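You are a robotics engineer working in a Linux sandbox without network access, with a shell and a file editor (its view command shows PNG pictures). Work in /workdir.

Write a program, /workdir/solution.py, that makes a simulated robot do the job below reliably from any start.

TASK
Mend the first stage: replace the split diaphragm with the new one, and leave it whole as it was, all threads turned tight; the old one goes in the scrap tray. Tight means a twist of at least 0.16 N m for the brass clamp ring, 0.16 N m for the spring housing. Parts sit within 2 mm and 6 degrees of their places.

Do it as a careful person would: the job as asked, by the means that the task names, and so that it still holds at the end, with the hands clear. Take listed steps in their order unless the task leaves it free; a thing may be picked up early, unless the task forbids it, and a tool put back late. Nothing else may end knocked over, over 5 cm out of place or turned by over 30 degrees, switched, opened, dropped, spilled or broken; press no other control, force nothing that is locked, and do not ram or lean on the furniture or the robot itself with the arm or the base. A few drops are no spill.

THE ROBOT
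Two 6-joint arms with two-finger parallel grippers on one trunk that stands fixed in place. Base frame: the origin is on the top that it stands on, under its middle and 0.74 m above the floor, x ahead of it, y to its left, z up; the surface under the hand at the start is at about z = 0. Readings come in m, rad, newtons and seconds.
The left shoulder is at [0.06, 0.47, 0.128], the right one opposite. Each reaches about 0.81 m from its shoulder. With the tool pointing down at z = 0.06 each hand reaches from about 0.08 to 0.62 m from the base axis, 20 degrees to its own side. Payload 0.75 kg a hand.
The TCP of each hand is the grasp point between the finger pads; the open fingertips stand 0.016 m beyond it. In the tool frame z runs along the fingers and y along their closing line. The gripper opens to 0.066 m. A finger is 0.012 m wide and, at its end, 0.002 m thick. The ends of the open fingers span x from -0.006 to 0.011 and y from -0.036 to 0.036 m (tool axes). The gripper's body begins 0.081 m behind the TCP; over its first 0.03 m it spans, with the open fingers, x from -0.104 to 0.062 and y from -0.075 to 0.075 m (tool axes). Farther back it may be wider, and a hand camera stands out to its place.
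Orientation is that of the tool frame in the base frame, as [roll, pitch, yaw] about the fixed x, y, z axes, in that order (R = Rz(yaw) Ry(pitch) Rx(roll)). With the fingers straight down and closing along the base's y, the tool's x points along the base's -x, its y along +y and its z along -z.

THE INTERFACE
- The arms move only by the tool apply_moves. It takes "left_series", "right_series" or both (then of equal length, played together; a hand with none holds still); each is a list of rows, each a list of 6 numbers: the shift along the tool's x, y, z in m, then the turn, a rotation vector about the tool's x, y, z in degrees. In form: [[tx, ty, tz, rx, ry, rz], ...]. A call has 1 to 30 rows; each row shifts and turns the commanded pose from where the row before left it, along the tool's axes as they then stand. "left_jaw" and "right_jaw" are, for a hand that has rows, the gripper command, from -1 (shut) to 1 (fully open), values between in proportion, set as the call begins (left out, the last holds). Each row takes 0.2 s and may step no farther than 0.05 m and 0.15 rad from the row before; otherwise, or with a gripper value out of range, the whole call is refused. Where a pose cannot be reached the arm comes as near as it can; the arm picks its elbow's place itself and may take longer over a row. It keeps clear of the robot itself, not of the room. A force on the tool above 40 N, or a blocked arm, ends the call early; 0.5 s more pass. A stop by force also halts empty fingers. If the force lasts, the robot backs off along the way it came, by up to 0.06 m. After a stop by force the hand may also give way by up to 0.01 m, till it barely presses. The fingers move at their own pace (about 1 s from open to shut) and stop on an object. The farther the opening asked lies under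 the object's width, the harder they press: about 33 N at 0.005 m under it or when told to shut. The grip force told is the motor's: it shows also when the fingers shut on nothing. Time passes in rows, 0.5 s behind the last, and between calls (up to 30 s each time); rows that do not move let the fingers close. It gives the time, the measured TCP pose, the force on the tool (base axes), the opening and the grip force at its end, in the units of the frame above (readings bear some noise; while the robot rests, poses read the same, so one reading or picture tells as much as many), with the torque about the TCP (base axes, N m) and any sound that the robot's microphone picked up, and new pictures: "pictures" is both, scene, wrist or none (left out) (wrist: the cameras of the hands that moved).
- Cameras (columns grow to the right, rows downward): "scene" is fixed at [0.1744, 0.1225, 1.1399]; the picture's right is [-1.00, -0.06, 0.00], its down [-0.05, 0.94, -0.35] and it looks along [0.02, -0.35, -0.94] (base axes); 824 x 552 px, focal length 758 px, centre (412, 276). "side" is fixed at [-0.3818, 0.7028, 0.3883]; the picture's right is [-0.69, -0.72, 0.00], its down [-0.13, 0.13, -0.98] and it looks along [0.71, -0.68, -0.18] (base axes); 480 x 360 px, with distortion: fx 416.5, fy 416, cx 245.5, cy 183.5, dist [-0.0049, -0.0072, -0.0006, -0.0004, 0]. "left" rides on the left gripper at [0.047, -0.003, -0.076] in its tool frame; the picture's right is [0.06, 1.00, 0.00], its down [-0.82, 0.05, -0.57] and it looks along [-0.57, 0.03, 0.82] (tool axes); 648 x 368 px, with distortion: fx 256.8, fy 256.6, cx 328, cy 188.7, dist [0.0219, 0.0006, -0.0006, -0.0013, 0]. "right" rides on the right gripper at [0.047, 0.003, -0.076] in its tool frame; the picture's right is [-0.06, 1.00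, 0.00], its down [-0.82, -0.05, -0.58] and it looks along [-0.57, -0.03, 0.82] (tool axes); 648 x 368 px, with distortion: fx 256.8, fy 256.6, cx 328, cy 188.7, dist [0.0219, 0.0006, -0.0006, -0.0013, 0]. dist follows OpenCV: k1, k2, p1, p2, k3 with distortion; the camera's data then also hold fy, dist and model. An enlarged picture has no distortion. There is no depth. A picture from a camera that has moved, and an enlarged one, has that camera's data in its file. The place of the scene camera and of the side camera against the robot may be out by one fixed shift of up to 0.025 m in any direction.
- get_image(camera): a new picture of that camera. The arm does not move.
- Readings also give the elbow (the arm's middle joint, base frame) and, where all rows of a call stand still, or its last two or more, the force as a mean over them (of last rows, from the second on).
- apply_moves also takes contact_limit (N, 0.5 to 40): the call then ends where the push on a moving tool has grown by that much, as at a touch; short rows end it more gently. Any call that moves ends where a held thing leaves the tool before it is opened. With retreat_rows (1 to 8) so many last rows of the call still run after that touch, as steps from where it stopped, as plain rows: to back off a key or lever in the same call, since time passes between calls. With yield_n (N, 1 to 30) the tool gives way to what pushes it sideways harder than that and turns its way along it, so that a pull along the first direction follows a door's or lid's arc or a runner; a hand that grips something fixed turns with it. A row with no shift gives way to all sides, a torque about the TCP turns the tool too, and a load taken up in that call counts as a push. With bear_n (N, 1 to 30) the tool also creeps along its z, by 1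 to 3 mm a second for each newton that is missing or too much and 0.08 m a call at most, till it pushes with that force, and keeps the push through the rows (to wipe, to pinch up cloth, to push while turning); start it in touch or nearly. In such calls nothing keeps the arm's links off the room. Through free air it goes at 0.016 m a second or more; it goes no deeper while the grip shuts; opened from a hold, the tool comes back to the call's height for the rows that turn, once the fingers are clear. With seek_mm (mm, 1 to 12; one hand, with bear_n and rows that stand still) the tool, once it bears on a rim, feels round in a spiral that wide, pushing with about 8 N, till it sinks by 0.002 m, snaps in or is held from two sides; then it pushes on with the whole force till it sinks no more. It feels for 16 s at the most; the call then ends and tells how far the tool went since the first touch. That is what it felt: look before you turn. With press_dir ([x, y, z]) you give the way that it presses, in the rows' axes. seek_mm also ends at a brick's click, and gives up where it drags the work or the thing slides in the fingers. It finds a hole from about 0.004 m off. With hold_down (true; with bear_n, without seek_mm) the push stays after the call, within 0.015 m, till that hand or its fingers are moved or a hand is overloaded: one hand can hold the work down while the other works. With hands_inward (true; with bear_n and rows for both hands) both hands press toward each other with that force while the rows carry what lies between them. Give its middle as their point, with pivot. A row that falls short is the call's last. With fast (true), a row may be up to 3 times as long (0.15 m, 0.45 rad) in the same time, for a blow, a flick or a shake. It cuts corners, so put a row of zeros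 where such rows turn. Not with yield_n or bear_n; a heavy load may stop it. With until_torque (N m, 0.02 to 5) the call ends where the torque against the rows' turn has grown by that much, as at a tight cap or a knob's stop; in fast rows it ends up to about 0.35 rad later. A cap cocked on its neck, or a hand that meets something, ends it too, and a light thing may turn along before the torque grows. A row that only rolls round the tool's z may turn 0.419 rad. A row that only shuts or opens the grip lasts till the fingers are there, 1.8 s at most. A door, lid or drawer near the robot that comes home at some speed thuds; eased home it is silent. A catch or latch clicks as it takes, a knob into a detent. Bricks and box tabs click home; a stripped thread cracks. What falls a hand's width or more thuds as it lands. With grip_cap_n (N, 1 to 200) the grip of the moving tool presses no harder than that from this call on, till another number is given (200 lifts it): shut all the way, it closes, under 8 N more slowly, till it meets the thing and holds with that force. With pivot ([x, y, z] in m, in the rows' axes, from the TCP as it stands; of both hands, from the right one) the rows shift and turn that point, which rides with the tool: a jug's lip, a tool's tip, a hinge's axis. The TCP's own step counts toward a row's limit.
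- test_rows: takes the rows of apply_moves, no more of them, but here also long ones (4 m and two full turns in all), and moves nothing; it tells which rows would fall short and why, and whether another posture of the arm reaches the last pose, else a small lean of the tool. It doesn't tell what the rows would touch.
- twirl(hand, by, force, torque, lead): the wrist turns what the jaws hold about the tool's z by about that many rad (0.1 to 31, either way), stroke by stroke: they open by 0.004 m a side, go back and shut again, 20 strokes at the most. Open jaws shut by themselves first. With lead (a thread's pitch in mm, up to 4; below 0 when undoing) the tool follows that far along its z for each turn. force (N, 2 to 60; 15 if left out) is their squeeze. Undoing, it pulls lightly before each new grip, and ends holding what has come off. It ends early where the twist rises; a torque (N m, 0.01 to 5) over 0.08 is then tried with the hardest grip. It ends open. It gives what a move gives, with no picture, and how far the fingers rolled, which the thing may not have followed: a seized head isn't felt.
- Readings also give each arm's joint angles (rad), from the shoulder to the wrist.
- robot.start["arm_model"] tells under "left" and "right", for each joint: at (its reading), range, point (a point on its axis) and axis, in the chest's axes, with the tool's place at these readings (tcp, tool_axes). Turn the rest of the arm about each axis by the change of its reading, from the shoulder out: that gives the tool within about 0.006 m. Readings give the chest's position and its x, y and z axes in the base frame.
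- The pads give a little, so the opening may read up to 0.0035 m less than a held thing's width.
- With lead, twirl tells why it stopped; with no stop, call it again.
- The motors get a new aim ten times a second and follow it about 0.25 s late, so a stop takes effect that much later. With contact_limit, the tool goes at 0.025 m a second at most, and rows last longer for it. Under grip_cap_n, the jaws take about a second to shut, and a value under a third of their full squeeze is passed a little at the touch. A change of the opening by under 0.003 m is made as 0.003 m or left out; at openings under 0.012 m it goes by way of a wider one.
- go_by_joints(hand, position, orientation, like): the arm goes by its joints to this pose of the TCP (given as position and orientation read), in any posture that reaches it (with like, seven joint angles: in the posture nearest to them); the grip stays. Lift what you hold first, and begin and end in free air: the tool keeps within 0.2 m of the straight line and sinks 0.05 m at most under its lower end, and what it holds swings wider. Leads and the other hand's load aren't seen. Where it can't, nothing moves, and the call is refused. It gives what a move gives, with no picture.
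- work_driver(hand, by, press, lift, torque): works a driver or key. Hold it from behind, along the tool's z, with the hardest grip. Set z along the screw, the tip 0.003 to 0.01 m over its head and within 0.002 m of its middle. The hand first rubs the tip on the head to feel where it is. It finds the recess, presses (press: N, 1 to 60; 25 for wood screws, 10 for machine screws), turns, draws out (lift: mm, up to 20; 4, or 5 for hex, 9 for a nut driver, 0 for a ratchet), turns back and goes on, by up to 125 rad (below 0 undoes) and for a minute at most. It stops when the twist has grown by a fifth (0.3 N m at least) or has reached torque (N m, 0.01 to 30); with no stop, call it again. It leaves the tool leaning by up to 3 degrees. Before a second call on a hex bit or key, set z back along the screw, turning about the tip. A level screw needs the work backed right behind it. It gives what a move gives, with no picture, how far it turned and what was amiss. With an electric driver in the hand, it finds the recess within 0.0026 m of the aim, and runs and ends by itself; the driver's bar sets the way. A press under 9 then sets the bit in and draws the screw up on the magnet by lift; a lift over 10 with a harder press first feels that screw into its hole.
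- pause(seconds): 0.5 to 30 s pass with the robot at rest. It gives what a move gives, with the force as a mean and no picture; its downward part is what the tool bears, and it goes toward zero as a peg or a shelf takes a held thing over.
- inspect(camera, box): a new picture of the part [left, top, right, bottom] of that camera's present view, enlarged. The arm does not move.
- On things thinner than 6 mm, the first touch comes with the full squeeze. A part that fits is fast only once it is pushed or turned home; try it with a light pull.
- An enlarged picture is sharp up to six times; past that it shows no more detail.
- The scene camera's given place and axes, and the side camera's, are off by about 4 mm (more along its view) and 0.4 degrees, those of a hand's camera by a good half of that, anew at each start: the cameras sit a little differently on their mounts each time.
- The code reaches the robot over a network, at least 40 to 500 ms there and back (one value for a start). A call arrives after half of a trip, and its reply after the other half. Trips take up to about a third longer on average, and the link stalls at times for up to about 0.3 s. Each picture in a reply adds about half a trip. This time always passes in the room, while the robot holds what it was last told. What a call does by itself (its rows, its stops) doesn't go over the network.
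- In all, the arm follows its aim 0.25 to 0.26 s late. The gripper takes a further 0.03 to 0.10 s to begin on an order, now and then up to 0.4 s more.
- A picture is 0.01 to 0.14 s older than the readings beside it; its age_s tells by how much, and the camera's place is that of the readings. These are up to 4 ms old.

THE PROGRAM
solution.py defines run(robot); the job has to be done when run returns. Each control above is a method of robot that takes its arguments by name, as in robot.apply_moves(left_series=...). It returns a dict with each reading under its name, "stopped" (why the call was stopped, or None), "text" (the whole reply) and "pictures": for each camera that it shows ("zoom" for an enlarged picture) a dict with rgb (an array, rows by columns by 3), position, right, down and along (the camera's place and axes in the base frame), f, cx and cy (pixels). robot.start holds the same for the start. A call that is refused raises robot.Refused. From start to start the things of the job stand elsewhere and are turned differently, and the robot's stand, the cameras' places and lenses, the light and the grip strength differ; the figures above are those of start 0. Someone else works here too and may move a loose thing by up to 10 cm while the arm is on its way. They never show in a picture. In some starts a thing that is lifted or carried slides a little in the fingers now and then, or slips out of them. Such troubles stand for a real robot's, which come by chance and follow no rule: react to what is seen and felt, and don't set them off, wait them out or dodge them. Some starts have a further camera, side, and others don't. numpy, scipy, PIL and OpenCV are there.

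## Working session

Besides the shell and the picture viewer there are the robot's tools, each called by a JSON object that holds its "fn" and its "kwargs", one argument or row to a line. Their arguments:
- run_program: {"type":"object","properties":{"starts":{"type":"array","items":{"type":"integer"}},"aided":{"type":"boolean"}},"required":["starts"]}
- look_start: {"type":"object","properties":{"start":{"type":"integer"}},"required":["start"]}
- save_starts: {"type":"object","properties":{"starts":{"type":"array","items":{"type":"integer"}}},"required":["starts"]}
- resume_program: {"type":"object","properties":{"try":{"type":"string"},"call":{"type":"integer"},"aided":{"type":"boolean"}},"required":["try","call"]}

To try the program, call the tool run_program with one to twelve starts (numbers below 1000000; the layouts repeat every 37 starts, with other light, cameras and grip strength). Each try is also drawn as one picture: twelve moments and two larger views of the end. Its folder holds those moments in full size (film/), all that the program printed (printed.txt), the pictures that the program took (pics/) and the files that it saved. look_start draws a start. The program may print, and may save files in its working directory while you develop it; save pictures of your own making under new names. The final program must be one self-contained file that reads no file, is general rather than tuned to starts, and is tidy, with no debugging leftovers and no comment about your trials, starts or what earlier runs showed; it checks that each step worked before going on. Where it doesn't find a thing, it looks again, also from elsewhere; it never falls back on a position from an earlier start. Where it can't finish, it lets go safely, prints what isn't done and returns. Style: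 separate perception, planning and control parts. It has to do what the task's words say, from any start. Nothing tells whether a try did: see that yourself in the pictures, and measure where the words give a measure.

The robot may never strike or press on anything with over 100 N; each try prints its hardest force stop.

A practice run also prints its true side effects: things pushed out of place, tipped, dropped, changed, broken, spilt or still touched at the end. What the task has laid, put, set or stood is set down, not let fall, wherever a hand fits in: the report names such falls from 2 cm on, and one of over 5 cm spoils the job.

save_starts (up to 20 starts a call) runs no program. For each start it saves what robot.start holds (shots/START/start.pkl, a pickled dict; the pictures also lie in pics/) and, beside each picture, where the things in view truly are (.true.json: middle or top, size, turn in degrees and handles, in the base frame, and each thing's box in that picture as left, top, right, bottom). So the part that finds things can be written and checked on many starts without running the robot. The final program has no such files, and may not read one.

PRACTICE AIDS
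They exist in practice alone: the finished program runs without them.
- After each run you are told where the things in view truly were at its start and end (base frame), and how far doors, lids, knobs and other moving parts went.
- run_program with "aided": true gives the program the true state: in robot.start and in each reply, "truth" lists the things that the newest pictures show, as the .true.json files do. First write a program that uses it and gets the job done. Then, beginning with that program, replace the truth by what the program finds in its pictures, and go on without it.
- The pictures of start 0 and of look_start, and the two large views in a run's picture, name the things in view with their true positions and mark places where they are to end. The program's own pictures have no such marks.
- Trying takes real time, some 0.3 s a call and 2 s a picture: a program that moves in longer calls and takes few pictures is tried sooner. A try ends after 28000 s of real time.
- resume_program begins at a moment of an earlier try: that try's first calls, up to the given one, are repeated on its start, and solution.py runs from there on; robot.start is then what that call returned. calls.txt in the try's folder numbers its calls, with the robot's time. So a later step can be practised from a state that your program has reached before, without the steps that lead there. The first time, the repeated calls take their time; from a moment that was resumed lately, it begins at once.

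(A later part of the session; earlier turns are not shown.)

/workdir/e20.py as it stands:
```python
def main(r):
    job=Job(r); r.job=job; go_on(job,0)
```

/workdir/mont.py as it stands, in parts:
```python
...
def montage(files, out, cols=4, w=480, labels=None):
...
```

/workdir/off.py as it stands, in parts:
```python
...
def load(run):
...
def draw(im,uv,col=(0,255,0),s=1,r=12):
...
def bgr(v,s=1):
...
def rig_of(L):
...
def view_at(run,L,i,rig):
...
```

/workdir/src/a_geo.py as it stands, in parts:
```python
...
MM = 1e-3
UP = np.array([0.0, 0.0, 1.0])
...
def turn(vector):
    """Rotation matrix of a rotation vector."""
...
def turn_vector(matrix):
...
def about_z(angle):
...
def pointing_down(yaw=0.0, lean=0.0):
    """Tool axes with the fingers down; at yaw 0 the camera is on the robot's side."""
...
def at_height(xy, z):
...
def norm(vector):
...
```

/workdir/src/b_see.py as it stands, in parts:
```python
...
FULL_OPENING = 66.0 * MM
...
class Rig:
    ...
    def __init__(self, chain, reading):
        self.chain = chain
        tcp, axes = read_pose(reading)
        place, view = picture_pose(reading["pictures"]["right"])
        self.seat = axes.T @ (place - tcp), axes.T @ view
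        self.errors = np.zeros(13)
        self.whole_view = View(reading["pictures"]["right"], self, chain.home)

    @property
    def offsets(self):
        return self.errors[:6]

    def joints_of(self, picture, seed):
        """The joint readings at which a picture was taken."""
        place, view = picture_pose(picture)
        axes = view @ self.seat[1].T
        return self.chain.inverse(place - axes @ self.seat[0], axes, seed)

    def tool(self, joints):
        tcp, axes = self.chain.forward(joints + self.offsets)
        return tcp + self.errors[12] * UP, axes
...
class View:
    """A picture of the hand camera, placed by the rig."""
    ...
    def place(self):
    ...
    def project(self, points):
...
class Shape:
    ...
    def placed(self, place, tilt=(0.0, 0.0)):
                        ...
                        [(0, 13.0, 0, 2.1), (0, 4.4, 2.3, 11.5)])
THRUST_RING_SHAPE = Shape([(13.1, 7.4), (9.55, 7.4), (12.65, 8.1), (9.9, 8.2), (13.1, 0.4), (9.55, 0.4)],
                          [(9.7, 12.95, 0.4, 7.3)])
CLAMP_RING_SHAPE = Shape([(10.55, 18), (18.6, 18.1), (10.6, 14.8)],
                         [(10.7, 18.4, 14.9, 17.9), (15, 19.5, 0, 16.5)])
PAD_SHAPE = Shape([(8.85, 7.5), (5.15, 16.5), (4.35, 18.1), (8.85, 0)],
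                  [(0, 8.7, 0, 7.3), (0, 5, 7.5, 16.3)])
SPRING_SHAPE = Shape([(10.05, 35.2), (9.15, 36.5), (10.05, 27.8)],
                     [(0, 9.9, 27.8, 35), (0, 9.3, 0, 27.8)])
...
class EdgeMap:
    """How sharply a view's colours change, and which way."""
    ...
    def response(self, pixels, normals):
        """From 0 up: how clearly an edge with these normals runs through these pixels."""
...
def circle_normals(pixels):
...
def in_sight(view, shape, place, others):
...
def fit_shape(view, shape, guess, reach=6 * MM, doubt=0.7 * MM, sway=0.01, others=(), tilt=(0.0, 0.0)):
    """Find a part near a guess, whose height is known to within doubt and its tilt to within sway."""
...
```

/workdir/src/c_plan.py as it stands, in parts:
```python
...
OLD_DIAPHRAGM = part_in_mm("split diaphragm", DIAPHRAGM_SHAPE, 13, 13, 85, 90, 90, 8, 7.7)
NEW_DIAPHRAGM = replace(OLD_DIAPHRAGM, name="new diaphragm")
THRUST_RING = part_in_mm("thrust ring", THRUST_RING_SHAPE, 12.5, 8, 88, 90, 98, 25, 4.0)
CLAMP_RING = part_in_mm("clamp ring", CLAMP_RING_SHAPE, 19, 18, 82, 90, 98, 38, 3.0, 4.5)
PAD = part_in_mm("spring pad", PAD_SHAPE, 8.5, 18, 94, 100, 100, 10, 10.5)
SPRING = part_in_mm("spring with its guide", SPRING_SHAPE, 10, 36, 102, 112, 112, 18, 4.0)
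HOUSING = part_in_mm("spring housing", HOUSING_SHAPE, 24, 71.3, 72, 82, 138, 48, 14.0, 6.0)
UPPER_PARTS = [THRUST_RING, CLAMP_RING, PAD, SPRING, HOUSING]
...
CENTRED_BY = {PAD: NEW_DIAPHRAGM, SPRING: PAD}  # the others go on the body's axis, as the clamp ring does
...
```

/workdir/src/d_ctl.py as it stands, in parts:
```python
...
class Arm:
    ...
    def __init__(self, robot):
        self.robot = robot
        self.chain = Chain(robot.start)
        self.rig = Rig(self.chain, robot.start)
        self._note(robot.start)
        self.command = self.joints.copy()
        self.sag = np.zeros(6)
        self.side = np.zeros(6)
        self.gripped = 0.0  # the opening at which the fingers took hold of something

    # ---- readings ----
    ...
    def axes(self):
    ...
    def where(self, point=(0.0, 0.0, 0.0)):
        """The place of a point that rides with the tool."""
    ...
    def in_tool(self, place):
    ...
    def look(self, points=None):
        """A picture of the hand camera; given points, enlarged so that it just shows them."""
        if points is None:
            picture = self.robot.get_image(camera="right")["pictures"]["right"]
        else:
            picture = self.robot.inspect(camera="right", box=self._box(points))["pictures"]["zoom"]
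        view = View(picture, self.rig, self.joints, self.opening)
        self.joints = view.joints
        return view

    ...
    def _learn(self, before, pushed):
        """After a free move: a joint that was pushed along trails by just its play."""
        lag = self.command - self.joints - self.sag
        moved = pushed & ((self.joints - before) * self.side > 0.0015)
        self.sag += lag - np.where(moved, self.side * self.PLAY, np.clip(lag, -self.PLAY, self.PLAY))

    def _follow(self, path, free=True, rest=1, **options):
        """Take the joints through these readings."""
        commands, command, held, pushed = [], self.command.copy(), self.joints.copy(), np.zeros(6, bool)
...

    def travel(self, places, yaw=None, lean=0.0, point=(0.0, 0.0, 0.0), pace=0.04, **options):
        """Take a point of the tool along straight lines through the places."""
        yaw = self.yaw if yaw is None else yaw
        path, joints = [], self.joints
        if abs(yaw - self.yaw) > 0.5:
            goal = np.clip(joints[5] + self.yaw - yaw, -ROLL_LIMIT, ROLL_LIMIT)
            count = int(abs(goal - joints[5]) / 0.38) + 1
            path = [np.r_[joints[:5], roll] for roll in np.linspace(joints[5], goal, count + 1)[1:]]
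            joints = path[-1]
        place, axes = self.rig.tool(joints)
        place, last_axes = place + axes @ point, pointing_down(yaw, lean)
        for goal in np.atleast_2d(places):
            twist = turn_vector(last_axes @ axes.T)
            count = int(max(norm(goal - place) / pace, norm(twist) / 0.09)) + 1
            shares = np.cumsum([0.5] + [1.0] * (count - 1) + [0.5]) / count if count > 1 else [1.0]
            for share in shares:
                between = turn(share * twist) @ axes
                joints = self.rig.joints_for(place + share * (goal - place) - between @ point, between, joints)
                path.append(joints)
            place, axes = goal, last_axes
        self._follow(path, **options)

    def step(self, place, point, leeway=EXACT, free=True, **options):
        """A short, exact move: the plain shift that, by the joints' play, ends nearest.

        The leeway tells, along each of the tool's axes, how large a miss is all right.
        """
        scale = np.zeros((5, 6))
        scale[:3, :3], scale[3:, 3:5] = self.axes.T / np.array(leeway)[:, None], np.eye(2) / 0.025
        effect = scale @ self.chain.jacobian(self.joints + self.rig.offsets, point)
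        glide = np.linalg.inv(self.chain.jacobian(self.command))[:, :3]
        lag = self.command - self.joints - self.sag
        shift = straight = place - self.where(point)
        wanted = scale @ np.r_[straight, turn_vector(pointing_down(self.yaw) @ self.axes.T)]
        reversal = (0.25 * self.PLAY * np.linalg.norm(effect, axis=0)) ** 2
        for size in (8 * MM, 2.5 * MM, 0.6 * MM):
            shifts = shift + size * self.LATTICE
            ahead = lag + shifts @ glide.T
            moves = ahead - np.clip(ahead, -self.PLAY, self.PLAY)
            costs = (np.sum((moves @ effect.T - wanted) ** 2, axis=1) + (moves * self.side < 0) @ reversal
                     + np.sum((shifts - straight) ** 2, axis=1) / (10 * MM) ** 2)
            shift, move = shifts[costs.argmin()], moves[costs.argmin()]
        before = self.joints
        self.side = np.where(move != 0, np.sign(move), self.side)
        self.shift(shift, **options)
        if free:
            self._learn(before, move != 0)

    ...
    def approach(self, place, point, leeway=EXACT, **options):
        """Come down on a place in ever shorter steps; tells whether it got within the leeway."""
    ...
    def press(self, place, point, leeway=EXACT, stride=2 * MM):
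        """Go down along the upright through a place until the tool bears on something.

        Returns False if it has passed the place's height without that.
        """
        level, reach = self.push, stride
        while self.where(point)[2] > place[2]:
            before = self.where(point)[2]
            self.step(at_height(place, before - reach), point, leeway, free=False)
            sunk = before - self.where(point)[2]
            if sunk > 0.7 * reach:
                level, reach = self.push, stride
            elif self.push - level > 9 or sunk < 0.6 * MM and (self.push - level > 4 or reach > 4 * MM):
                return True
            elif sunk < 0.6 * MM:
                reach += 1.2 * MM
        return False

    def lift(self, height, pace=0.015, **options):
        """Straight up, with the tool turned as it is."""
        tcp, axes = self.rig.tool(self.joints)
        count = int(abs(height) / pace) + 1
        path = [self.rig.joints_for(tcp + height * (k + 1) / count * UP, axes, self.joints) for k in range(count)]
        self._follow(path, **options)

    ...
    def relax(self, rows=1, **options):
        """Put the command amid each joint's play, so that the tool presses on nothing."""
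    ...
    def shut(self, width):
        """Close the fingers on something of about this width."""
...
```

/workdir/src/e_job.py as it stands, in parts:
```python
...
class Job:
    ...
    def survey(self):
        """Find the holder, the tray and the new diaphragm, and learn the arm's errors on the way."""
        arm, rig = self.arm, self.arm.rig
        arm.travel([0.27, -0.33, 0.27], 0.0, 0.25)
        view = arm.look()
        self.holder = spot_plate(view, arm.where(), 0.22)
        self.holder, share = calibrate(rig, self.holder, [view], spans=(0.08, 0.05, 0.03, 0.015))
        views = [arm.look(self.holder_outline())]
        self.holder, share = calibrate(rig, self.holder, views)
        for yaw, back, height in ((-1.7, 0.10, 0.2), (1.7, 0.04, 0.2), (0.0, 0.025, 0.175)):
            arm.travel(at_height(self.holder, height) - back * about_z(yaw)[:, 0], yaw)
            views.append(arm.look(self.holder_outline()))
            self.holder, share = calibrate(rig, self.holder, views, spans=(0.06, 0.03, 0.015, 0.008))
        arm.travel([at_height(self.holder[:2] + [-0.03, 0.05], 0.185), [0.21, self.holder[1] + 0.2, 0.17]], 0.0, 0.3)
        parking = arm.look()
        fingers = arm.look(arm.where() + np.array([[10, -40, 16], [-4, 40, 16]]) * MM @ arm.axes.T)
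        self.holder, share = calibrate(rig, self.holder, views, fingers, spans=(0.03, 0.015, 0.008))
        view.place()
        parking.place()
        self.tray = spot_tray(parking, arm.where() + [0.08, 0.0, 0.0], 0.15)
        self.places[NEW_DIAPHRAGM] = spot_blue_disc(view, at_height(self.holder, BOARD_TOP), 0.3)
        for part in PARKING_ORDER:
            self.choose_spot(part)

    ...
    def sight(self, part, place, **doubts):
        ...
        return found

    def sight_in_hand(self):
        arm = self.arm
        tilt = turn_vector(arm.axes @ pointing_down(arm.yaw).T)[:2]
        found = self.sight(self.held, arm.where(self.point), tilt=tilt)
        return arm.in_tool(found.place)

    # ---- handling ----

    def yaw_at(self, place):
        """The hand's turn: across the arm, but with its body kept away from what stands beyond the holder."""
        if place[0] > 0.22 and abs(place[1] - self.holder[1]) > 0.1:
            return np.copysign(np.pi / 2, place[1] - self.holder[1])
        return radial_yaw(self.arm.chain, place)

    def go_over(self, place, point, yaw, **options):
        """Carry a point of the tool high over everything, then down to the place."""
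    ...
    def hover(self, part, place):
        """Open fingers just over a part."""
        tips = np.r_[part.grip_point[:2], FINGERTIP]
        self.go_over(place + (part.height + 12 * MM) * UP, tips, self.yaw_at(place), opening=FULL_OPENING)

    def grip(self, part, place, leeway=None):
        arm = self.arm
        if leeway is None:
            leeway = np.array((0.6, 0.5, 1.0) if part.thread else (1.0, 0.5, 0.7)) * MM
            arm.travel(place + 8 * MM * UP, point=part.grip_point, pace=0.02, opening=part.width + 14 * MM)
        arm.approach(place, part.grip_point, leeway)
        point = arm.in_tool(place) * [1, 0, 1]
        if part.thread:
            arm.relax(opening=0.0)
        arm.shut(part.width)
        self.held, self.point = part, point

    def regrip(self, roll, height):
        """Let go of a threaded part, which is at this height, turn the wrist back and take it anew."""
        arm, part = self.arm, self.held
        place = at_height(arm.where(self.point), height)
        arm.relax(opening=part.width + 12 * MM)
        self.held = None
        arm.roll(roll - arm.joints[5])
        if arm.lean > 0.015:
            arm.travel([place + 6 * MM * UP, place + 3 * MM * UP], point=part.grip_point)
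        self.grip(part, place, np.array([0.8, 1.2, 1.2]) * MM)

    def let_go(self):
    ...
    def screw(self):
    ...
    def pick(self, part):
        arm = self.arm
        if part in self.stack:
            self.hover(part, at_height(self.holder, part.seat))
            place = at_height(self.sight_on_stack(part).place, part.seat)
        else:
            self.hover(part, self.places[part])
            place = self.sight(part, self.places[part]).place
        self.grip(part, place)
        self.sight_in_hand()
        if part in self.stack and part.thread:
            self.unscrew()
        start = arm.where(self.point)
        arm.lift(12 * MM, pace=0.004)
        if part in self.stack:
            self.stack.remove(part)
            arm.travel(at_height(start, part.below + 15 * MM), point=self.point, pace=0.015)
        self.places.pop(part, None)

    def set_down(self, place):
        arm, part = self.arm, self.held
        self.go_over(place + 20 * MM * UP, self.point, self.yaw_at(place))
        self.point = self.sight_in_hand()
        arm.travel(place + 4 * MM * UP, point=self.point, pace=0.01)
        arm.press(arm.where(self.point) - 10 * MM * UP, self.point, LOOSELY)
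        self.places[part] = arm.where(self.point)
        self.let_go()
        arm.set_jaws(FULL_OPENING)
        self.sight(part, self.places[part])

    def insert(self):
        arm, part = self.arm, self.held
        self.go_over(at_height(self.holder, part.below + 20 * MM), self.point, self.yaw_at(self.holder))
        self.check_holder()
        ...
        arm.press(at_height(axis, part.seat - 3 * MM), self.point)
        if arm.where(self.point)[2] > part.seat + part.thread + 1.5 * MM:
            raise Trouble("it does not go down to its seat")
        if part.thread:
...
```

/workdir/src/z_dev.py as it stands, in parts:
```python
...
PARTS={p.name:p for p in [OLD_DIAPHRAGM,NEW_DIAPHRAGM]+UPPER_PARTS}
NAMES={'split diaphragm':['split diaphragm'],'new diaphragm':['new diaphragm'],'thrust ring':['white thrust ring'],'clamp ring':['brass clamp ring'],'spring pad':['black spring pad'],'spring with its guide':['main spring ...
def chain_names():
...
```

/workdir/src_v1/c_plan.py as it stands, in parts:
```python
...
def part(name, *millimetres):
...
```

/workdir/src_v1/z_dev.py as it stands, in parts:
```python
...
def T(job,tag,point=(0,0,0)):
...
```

View /workdir/pics/m.png

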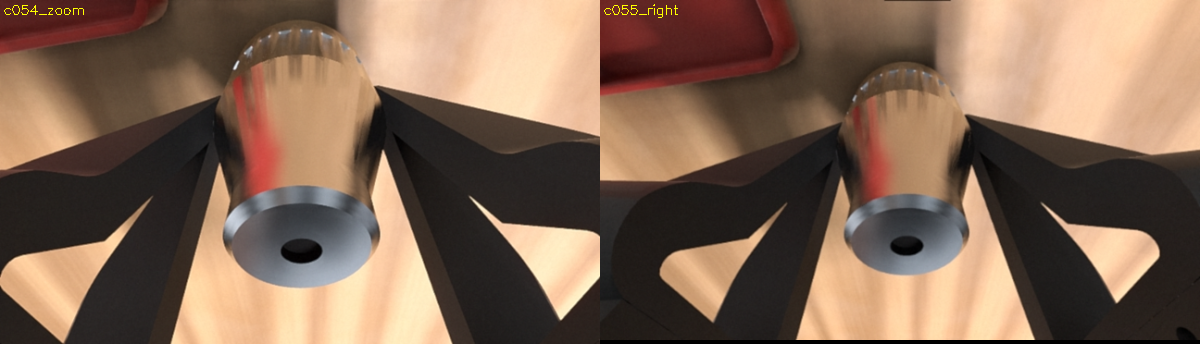

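```bash
cd /workdir && cat > t13.py <<'E'
from off import *
import collections
from multiprocessing import Pool
PARTS={p.name:p for p in [OLD_DIAPHRAGM,NEW_DIAPHRAGM]+UPPER_PARTS}
def one(run):
    L=load(run); rig=rig_of(L); out=[]
    for f in pickle.load(open(f'runs/{run}/fits.pkl','rb')):
        if 'in_hand' not in f['by']: continue
        v=view_at(run,L,f['n'],rig); P=PARTS[f['part']]; t=time.time()
        g=fit_shape(v,P.shape,f['guess']-1.5e-3*UP,doubt=3e-3,sway=0.08,tilt=f['k']['tilt'])
        ax=rig.tool(v.joints)[1]
        out.append((run,f['n'],f['by'].split('.')[-3] if f['by'].count('.')>1 else '',f['part'],np.r_[ax.T@(g.place-f['place'])*1e3,np.degrees(ax.T@np.r_[g.tilt-f['k']['tilt'],0])[:2],g.share*100,time.time()-t]))
    return out
if __name__=='__main__':
    R=sum(Pool(6).map(one,[d[5:] for d in sorted(glob.glob('runs/021*'))]),[]); G=collections.defaultdict(list)
    np.set_printoptions(precision=1)
    for r in R:
        if abs(r[4][2])>1.5 or np.abs(r[4][3:5]).max()>2.5: print(*r)
        G[r[3]].append(r[4])
    for k,a in G.items(): a=np.array(a); print(k[:12].ljust(12),len(a),np.median(a,0),1.48*np.median(abs(a-np.median(a,0)),0))
E
nproc; python3 t13.py
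```

```text
2
021_start0 335 insert spring pad [-1.   0.1  3.4 -0.6  1.  61.7  0.5]
021_start4 54 set_down spring housing [-3.9 -0.4  4.1  0.1  2.5 80.6  0.5]
021_start5 104 pick spring pad [-1.2 -0.1  3.7 -0.4  0.3 59.5  0.8]
021_start5 342 insert spring pad [-1.1  0.   3.3 -0.9  1.1 64.1  0.5]
spring housi 20 [-0.3 -0.1  0.   0.2 -0.4 81.   0.6] [0.6 0.2 0.1 0.2 0.6 4.8 0.3]
spring with  18 [ 0.2  0.1 -0.1 -0.1  0.8 74.4  0.5] [0.1 0.1 0.1 0.3 0.3 3.7 0.1]
spring pad   18 [ 0.  -0.  -0.1 -0.1 -0.3 76.9  0.6] [0.  0.  0.1 0.6 0.1 6.4 0.1]
clamp ring   18 [ 0.1 -0.  -0.1  0.1  0.3 75.1  0.5] [0.2 0.  0.2 0.2 0.6 5.4 0.3]
thrust ring  20 [ 0.   0.  -0.  -0.2 -0.2 77.1  0.8] [ 0.1  0.   0.1  0.5  0.3 13.2  0.3]
split diaphr 10 [ 0.  -0.  -0.2  0.1 -0.3 71.4  0.6] [0.1 0.1 0.2 0.5 0.3 7.5 0.1]
new diaphrag 10 [ 0.   0.  -0.1 -0.   0.4 74.3  0.8] [0.  0.  0.1 0.2 0.2 4.7 0.1]
```

```bash
cd /workdir && cat > t14.py <<'E'
from off import *
PARTS={p.name:p for p in [OLD_DIAPHRAGM,NEW_DIAPHRAGM]+UPPER_PARTS}
ims=[];labs=[]
for run,n in (('021_start0',335),('021_start5',104),('021_start5',342),('021_start1',None)):
    L=load(run); rig=rig_of(L)
    f=[f for f in pickle.load(open(f'runs/{run}/fits.pkl','rb')) if f['n']==n or n is None and f['part']=='spring pad' and 'in_hand' in f['by']][-1]
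    v=view_at(run,L,f['n'],rig); P=PARTS[f['part']]
    g=fit_shape(v,P.shape,f['guess']-1.5e-3*UP,doubt=3e-3,sway=0.08,tilt=f['k']['tilt'])
    for pl,tl in ((f['guess'],f['k']['tilt']),(g.place,g.tilt)):
        im=(255*(bgr(v)/255.)**0.5).astype(np.uint8); draw(im,v.project(P.shape.placed(pl,tl))[in_sight(v,P.shape,pl,())],r=14); ims.append(im[:,150:500]); labs.append(f['n'])
montage(ims,'pics/m.png',4,400,labs)
E
python3 t14.py
```

```text
(no output)
```

View /workdir/pics/m.png

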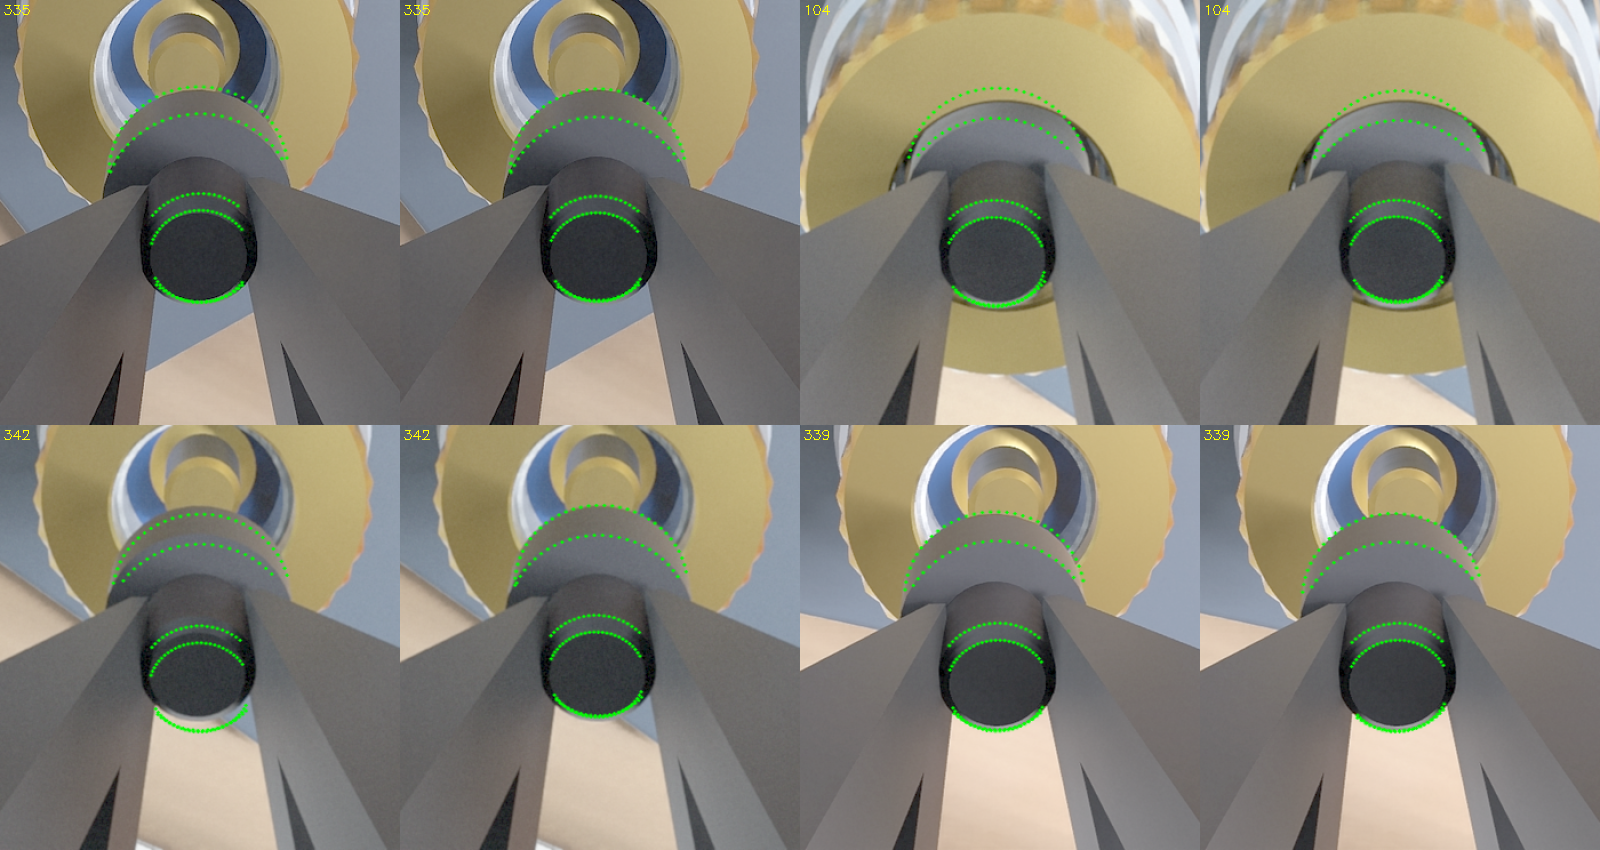

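```bash
cd /workdir && python3 - <<'E'
d=open('src/d_ctl.py').read()
d=d.replace("view = View(picture, self.rig, self.joints, self.opening)","view = View(picture, self.rig, self.joints, self.opening + (3 * MM if self.gripped else 0.0))")
open('src/d_ctl.py','w').write(d)
E
cat > t15.py <<'E'
from off import *
PARTS={p.name:p for p in [OLD_DIAPHRAGM,NEW_DIAPHRAGM]+UPPER_PARTS}
def views(name,pat='021*'):
    for d in sorted(glob.glob('runs/'+pat)):
        run=d[5:]; L=load(run); rig=rig_of(L)
        for f in pickle.load(open(f'runs/{run}/fits.pkl','rb')):
            if f['part']==name and f['share']>0.5:
                v=view_at(run,L,f['n'],rig)
                if 'in_hand' in f['by']: v.opening+=3e-3
                yield run,f,v
if __name__=='__main__':
  ims=[];labs=[]
  for name,rr,zz in (('spring pad',(2.5,7),(14,20)),('spring pad',(7,11),(-1.5,9.5)),('spring with its guide',(7,12),(32,38)),('spring with its guide',(7,12),(25,31))):
    R,Z=np.meshgrid(np.linspace(*rr,90),np.linspace(*zz,90)); A=np.zeros((3,)+R.shape); n=0
    ang=np.linspace(0,2*np.pi,48,endpoint=False)
    for run,f,v in views(name):
        if abs((f['place']-f['guess'])[2])>1.2e-3: continue
        e=EdgeMap(v,1.1); to=v.position-f['place']; a=ang+np.arctan2(to[1],to[0])
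        P=np.stack([R[...,None]*np.cos(a),R[...,None]*np.sin(a),Z[...,None]+0*a],-1)*1e-3@turn([*f['tilt'],0]).T+f['place']
        px=v.project(P); r=e.response(px,circle_normals(px)); c=np.cos(ang)
        for k,m in enumerate((c>0.6,abs(c)<=0.6,c<-0.6)): A[k]+=r[...,m].mean(-1)
        n+=1
    A/=n; im=np.clip(np.moveaxis(A,0,-1)/A.max(axis=(1,2))*255,0,255).astype(np.uint8)[::-1]; im=cv2.resize(im,(450,450),interpolation=cv2.INTER_CUBIC)
    for r in range(int(rr[0])+1,int(rr[1])+1): x=int((r-rr[0])/(rr[1]-rr[0])*445+2.5); cv2.line(im,(x,440),(x,450),(255,255,255)); cv2.putText(im,str(r),(x-5,435),0,.4,(255,255,255))
    for z in range(int(zz[0])+1,int(zz[1])+1): y=int(447.5-(z-zz[0])/(zz[1]-zz[0])*445); cv2.line(im,(0,y),(10,y),(255,255,255)); cv2.putText(im,str(z),(12,y+4),0,.4,(255,255,255))
    ims.append(im); labs.append(n)
  montage(ims,'pics/m.png',4,450,labs)
E
python3 t15.py
```

```text
(no output)
```

View /workdir/pics/m.png

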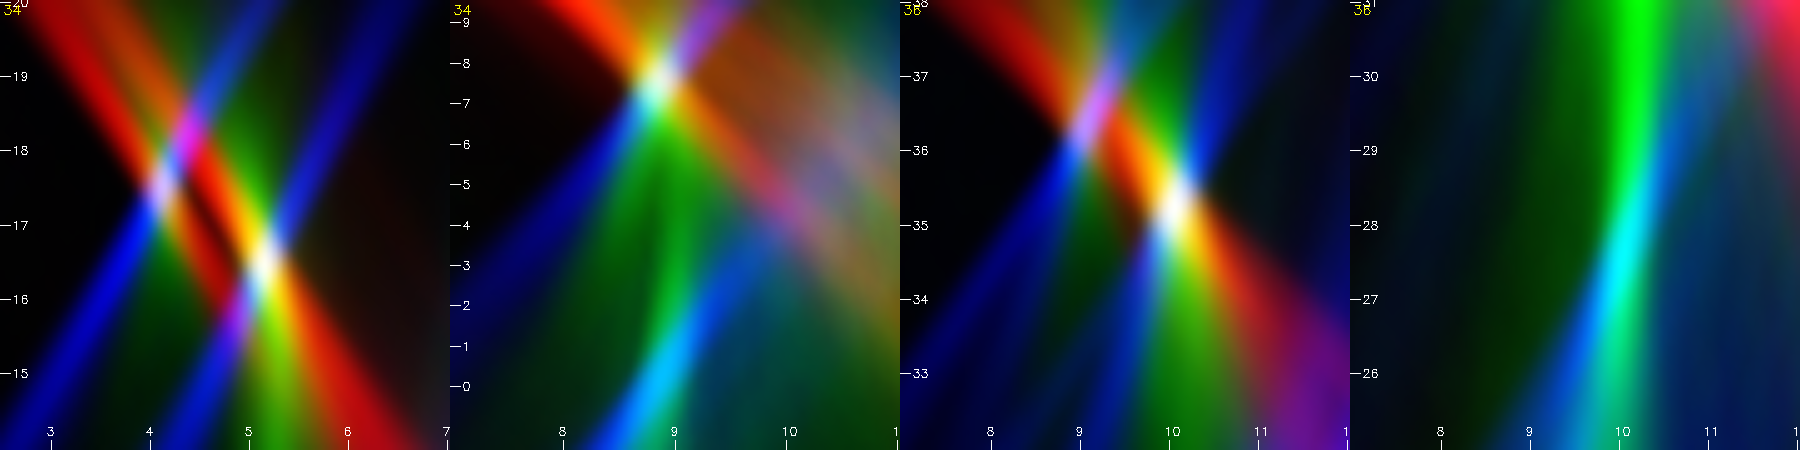

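```bash
cd /workdir && sed -i "s/for name,rr,zz in ((.*$/for name,rr,zz in eval(sys.argv[1]):/" t15.py && python3 t15.py "(('thrust ring',(8.5,14.5),(5,10)),('thrust ring',(8.5,14.5),(-2,3)),('new diaphragm',(2.5,7.5),(9,14)),('new diaphragm',(3.5,14.5),(-1,5)),('clamp ring',(9,13),(13,20)),('clamp ring',(16,21),(14,20)),('spring housing',(2,6),(68,73)),('spring housing',(11,17),(67,73)))"
```

```text
(no output)
```

View /workdir/pics/m.png

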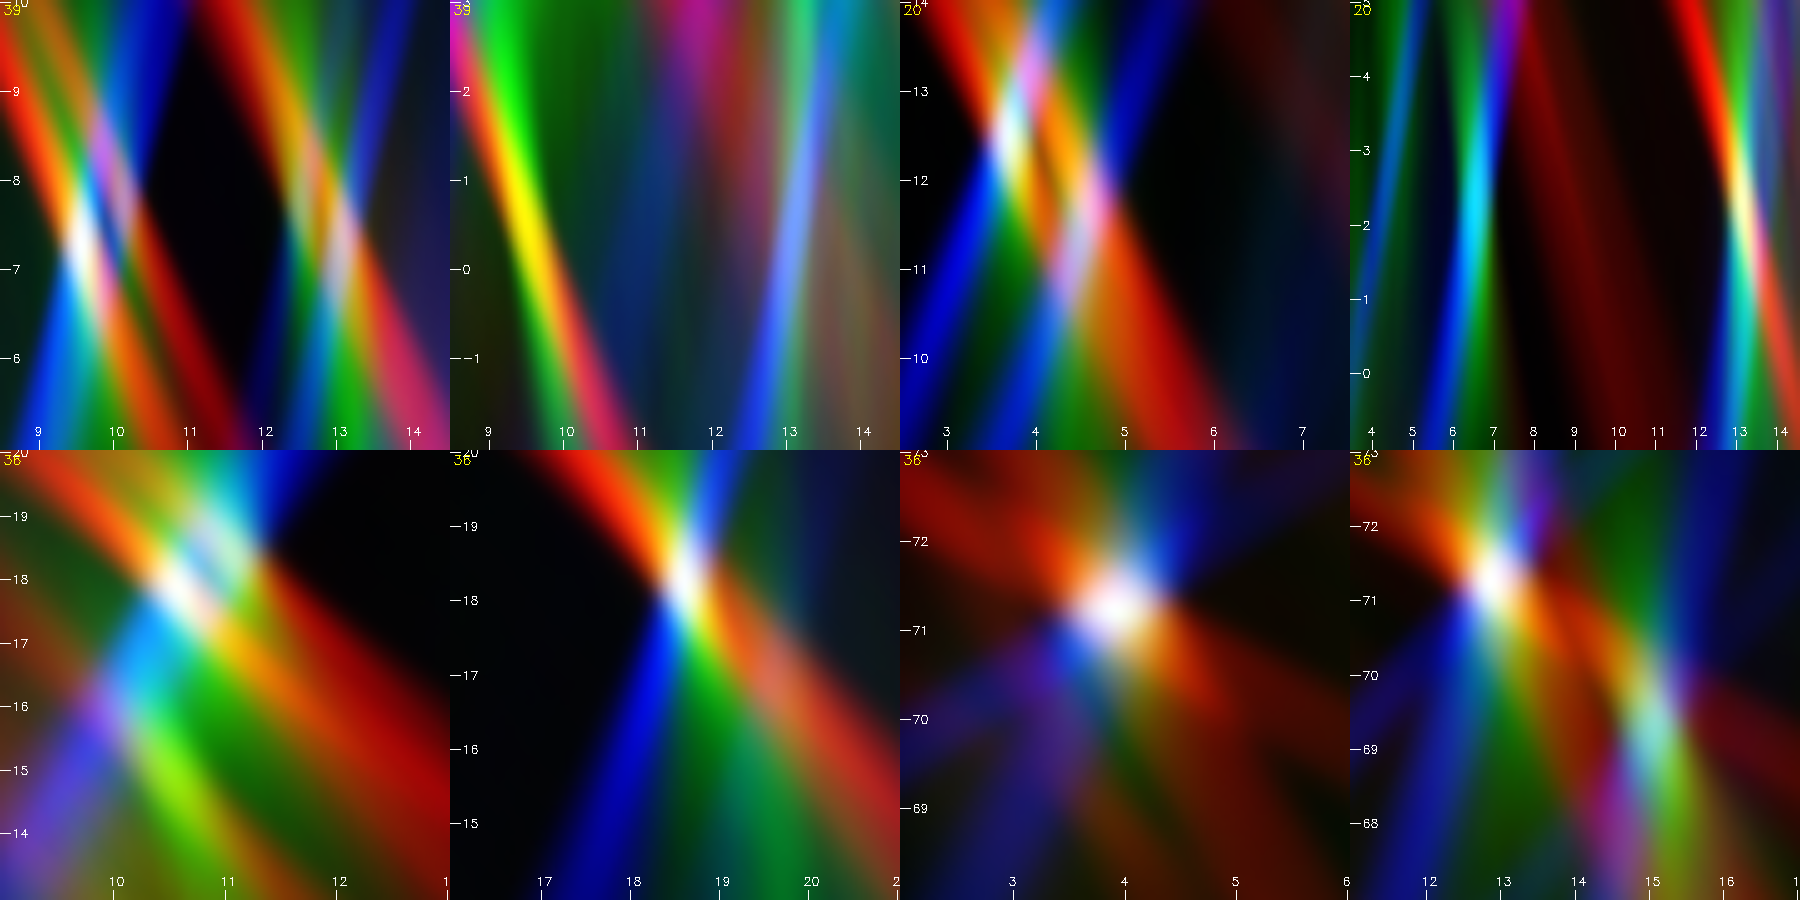

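```bash
cd /workdir && python3 - <<'E'
b=open('src/b_see.py').read()
b=b.replace('[(13.1, 7.4), (9.55, 7.4), (12.65, 8.1), (9.9, 8.2), (13.1, 0.4), (9.55, 0.4)]','[(13.1, 7.3), (9.55, 7.3), (12.5, 7.9), (10.15, 7.9), (13.1, 0.5), (9.55, 0.5)]')
b=b.replace('[(8.85, 7.5), (5.15, 16.5), (4.35, 18.1), (8.85, 0)]','[(8.85, 7.45), (5.15, 16.5), (4.13, 17.5), (8.87, 0.2)]')
b=b.replace('[(10.05, 35.2), (9.15, 36.5), (10.05, 27.8)]','[(10.07, 35.2), (9.05, 36.2), (10.05, 27.7)]')
b=b.replace('[(10.55, 18), (18.6, 18.1), (10.6, 14.8)]','[(10.55, 17.85), (18.6, 18.1), (10.6, 14.8)]')
open('src/b_see.py','w').write(b)

c=open('src/c_plan.py').read()
c=c.replace('24, 71.3, 72, 82, 138, 48, 14.0, 6.0','24, 71.3, 72.4, 100, 138, 48, 14.0, 6.0').replace('19, 18, 82, 90, 98, 38, 3.0, 4.5','19, 18, 82, 94, 98, 38, 3.0, 4.5')
open('src/c_plan.py','w').write(c)

d=open('src/d_ctl.py').read()
d=d.replace('''        self.gripped = 0.0  # the opening at which the fingers took hold of something
''','''        self.lean = 0.0     # of the tool, about the line along which the fingers close
        self.drag = 5.0     # the upward force that friction alone gives on the way down
        self.gripped = 0.0  # the opening at which the fingers took hold of something
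''')
d=d.replace('''    @property
    def lean(self):
        return norm(self.axes[:2, 2])
''','''    @property
    def tilt(self):
        """The tool's turn out of the upright, about the base's x and y."""
        return turn_vector(self.axes @ pointing_down(self.yaw).T)[:2]
''')
d=d.replace('''np.clip(lag, -self.PLAY, self.PLAY))

''','''np.clip(lag, -self.PLAY, self.PLAY))
        self.drag += np.clip(self.push - self.drag, -0.1, 1.0)

''',1)
d=d.replace('def travel(self, places, yaw=None, lean=0.0,','def travel(self, places, yaw=None, lean=None,')
d=d.replace('''        path, joints = [], self.joints
''','''        self.lean = self.lean if lean is None else lean
        path, joints = [], self.joints
''').replace('pointing_down(yaw, lean)\n        for goal','pointing_down(yaw, self.lean)\n        for goal')
d=d.replace('''        lag = self.command - self.joints - self.sag
        shift = straight''','''        lag = np.clip(self.command - self.joints - self.sag, -self.PLAY, self.PLAY)
        shift = straight''')
d=d.replace('turn_vector(pointing_down(self.yaw) @ self.axes.T)]','turn_vector(pointing_down(self.yaw, self.lean) @ self.axes.T)]')
i=d.index('        level, reach = self.push, stride\n        while'); j=d.index('    def lift(')
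d=d[:i]+'''        stalls = 0
        while self.where(point)[2] > place[2]:
            before = self.where(point)[2]
            self.step(at_height(place, before - stride), point, leeway, free=False)
            sunk = (before - self.where(point)[2]) / stride
            stalls = stalls + 1 if sunk < 0.25 else 0
            if self.push - self.drag > (9 if sunk > 0.6 else 3.5) or stalls == 3:
                return True
        return False

'''+d[j:]
open('src/d_ctl.py','w').write(d)

e=open('src/e_job.py').read()
i=e.index('    def sight_in_hand('); j=e.index('    # ---- handling')
e=e[:i]+'''    def sight_in_hand(self):
        """See how the part hangs in the fingers; returns the hand's lean that would set it upright."""
        arm = self.arm
        guess = arm.where(self.point + 1.5 * MM * UP)
        found = self.sight(self.held, guess, doubt=2.5 * MM, sway=0.06, tilt=arm.tilt)
        self.point = arm.in_tool(found.place)
        slant = (found.tilt - arm.tilt) @ arm.axes[:2, 1]
        return -slant if abs(slant) > 0.035 else 0.0

'''+e[j:]
e=e.replace('''        if place[0] > 0.22 and abs''','''        if place[0] > 0.245 and abs''')
e=e.replace('''self.yaw_at(place), opening=FULL_OPENING)''','''self.yaw_at(place), lean=0.0, opening=FULL_OPENING)''')
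e=e.replace('''        point = arm.in_tool(place) * [1, 0, 1]
        if part.thread:
            arm.relax(opening=0.0)
        arm.shut(part.width)
        self.held, self.point = part, point
''','''        along = arm.in_tool(place)[0]
        if part.thread:
            arm.relax(opening=0.0)
        arm.shut(part.width)
        self.held, self.point = part, np.array([along, 0.0, arm.in_tool(place)[2]])
''')
e=e.replace('''        if arm.lean > 0.015:
            arm.travel([place + 6 * MM * UP, place + 3 * MM * UP], point=part.grip_point)
        self.grip(part, place, np.array([0.8, 1.2, 1.2]) * MM)
''','''        if norm(arm.tilt) > 0.018:
            arm.travel([place + 7 * MM * UP, place + 4 * MM * UP], lean=0.0, point=part.grip_point)
        self.grip(part, self.sight(part, place, reach=3 * MM).place, np.array([0.7, 1.2, 1.5]) * MM)
''')
e=e.replace('''        self.sight_in_hand()
        if part in self.stack and part.thread''','''        if part in self.stack and part.thread''')
e=e.replace('''        self.go_over(place + 20 * MM * UP, self.point, self.yaw_at(place))
        self.point = self.sight_in_hand()
        arm.travel(place + 4 * MM * UP, point=self.point, pace=0.01)
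''','''        self.go_over(place + 25 * MM * UP, self.point, self.yaw_at(place))
        lean = self.sight_in_hand()
        arm.travel(place + 5 * MM * UP, lean=lean, point=self.point, pace=0.01)
''')
i=e.index('        self.point = self.sight_in_hand()\n        axis'); j=e.index('        if arm.where(self.point)[2] > part.seat + part.thread')
e=e[:i]+'''        lean = self.sight_in_hand()
        axis = self.holder[:2] + self.off_centre[CENTRED_BY.get(part, CLAMP_RING)]
        if lean or part.below > part.entry + 10 * MM:
            arm.travel([at_height(axis, part.below + 15 * MM), at_height(axis, part.entry + 15 * MM)], lean=lean, point=self.point, pace=0.02)
        arm.approach(at_height(axis, part.entry + 3 * MM), self.point, np.array([0.45, 0.45, 2.5]) * MM)
        arm.press(at_height(axis, part.seat - 3 * MM), self.point)
'''+e[j:]
e=e.replace('''        if part.thread:
            self.screw()''','''        if part.thread:
            if lean or norm(self.point - part.grip_point) > 1.8 * MM:
                self.regrip(arm.joints[5], part.seat + part.thread)
            self.screw()''')
e=e.replace("arm.travel([0.27, -0.33, 0.27], 0.0, 0.25)","arm.travel([0.27, -0.33, 0.27], 0.0, 0.25)").replace("about_z(yaw)[:, 0], yaw)","about_z(yaw)[:, 0], yaw, 0.0)")
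open('src/e_job.py','w').write(e)
E
sed -i 's/doubt=3e-3,sway=0.08/doubt=2.5e-3,sway=0.06/; s/P=PARTS\[f\[.part.\]\]; t=/P=PARTS[f["part"]]; v.opening+=3e-3; t=/' t13.py; python3 t13.py; ./mk.sh e20.py
```

```text
021_start4 54 set_down spring housing [-3.7 -0.5  4.   0.1  2.5 80.6  0.9]
spring housi 20 [-0.3 -0.1  0.1  0.2 -0.3 82.2  0.6] [0.5 0.2 0.1 0.2 0.6 4.1 0.4]
spring with  18 [ 0.1 -0.1 -0.3  0.   0.5 74.3  0.4] [0.2 0.1 0.2 0.3 0.2 3.1 0.2]
spring pad   18 [ 0.  -0.   0.   0.  -0.1 77.9  0.6] [0.1 0.  0.1 0.4 0.1 3.8 0.2]
clamp ring   18 [ 0.2 -0.  -0.2  0.1  0.3 77.   0.5] [0.2 0.  0.1 0.3 0.5 4.9 0.2]
thrust ring  20 [ 0.  -0.   0.  -0.2 -0.1 73.8  0.6] [0.1 0.  0.1 0.4 0.3 4.1 0.2]
split diaphr 10 [ 0.   0.  -0.2  0.  -0.4 71.4  0.6] [0.1 0.  0.2 0.2 0.3 5.  0.3]
new diaphrag 10 [ 0.1  0.  -0.2 -0.1  0.2 71.6  0.5] [0.  0.  0.2 0.2 0.2 3.2 0.2]
```

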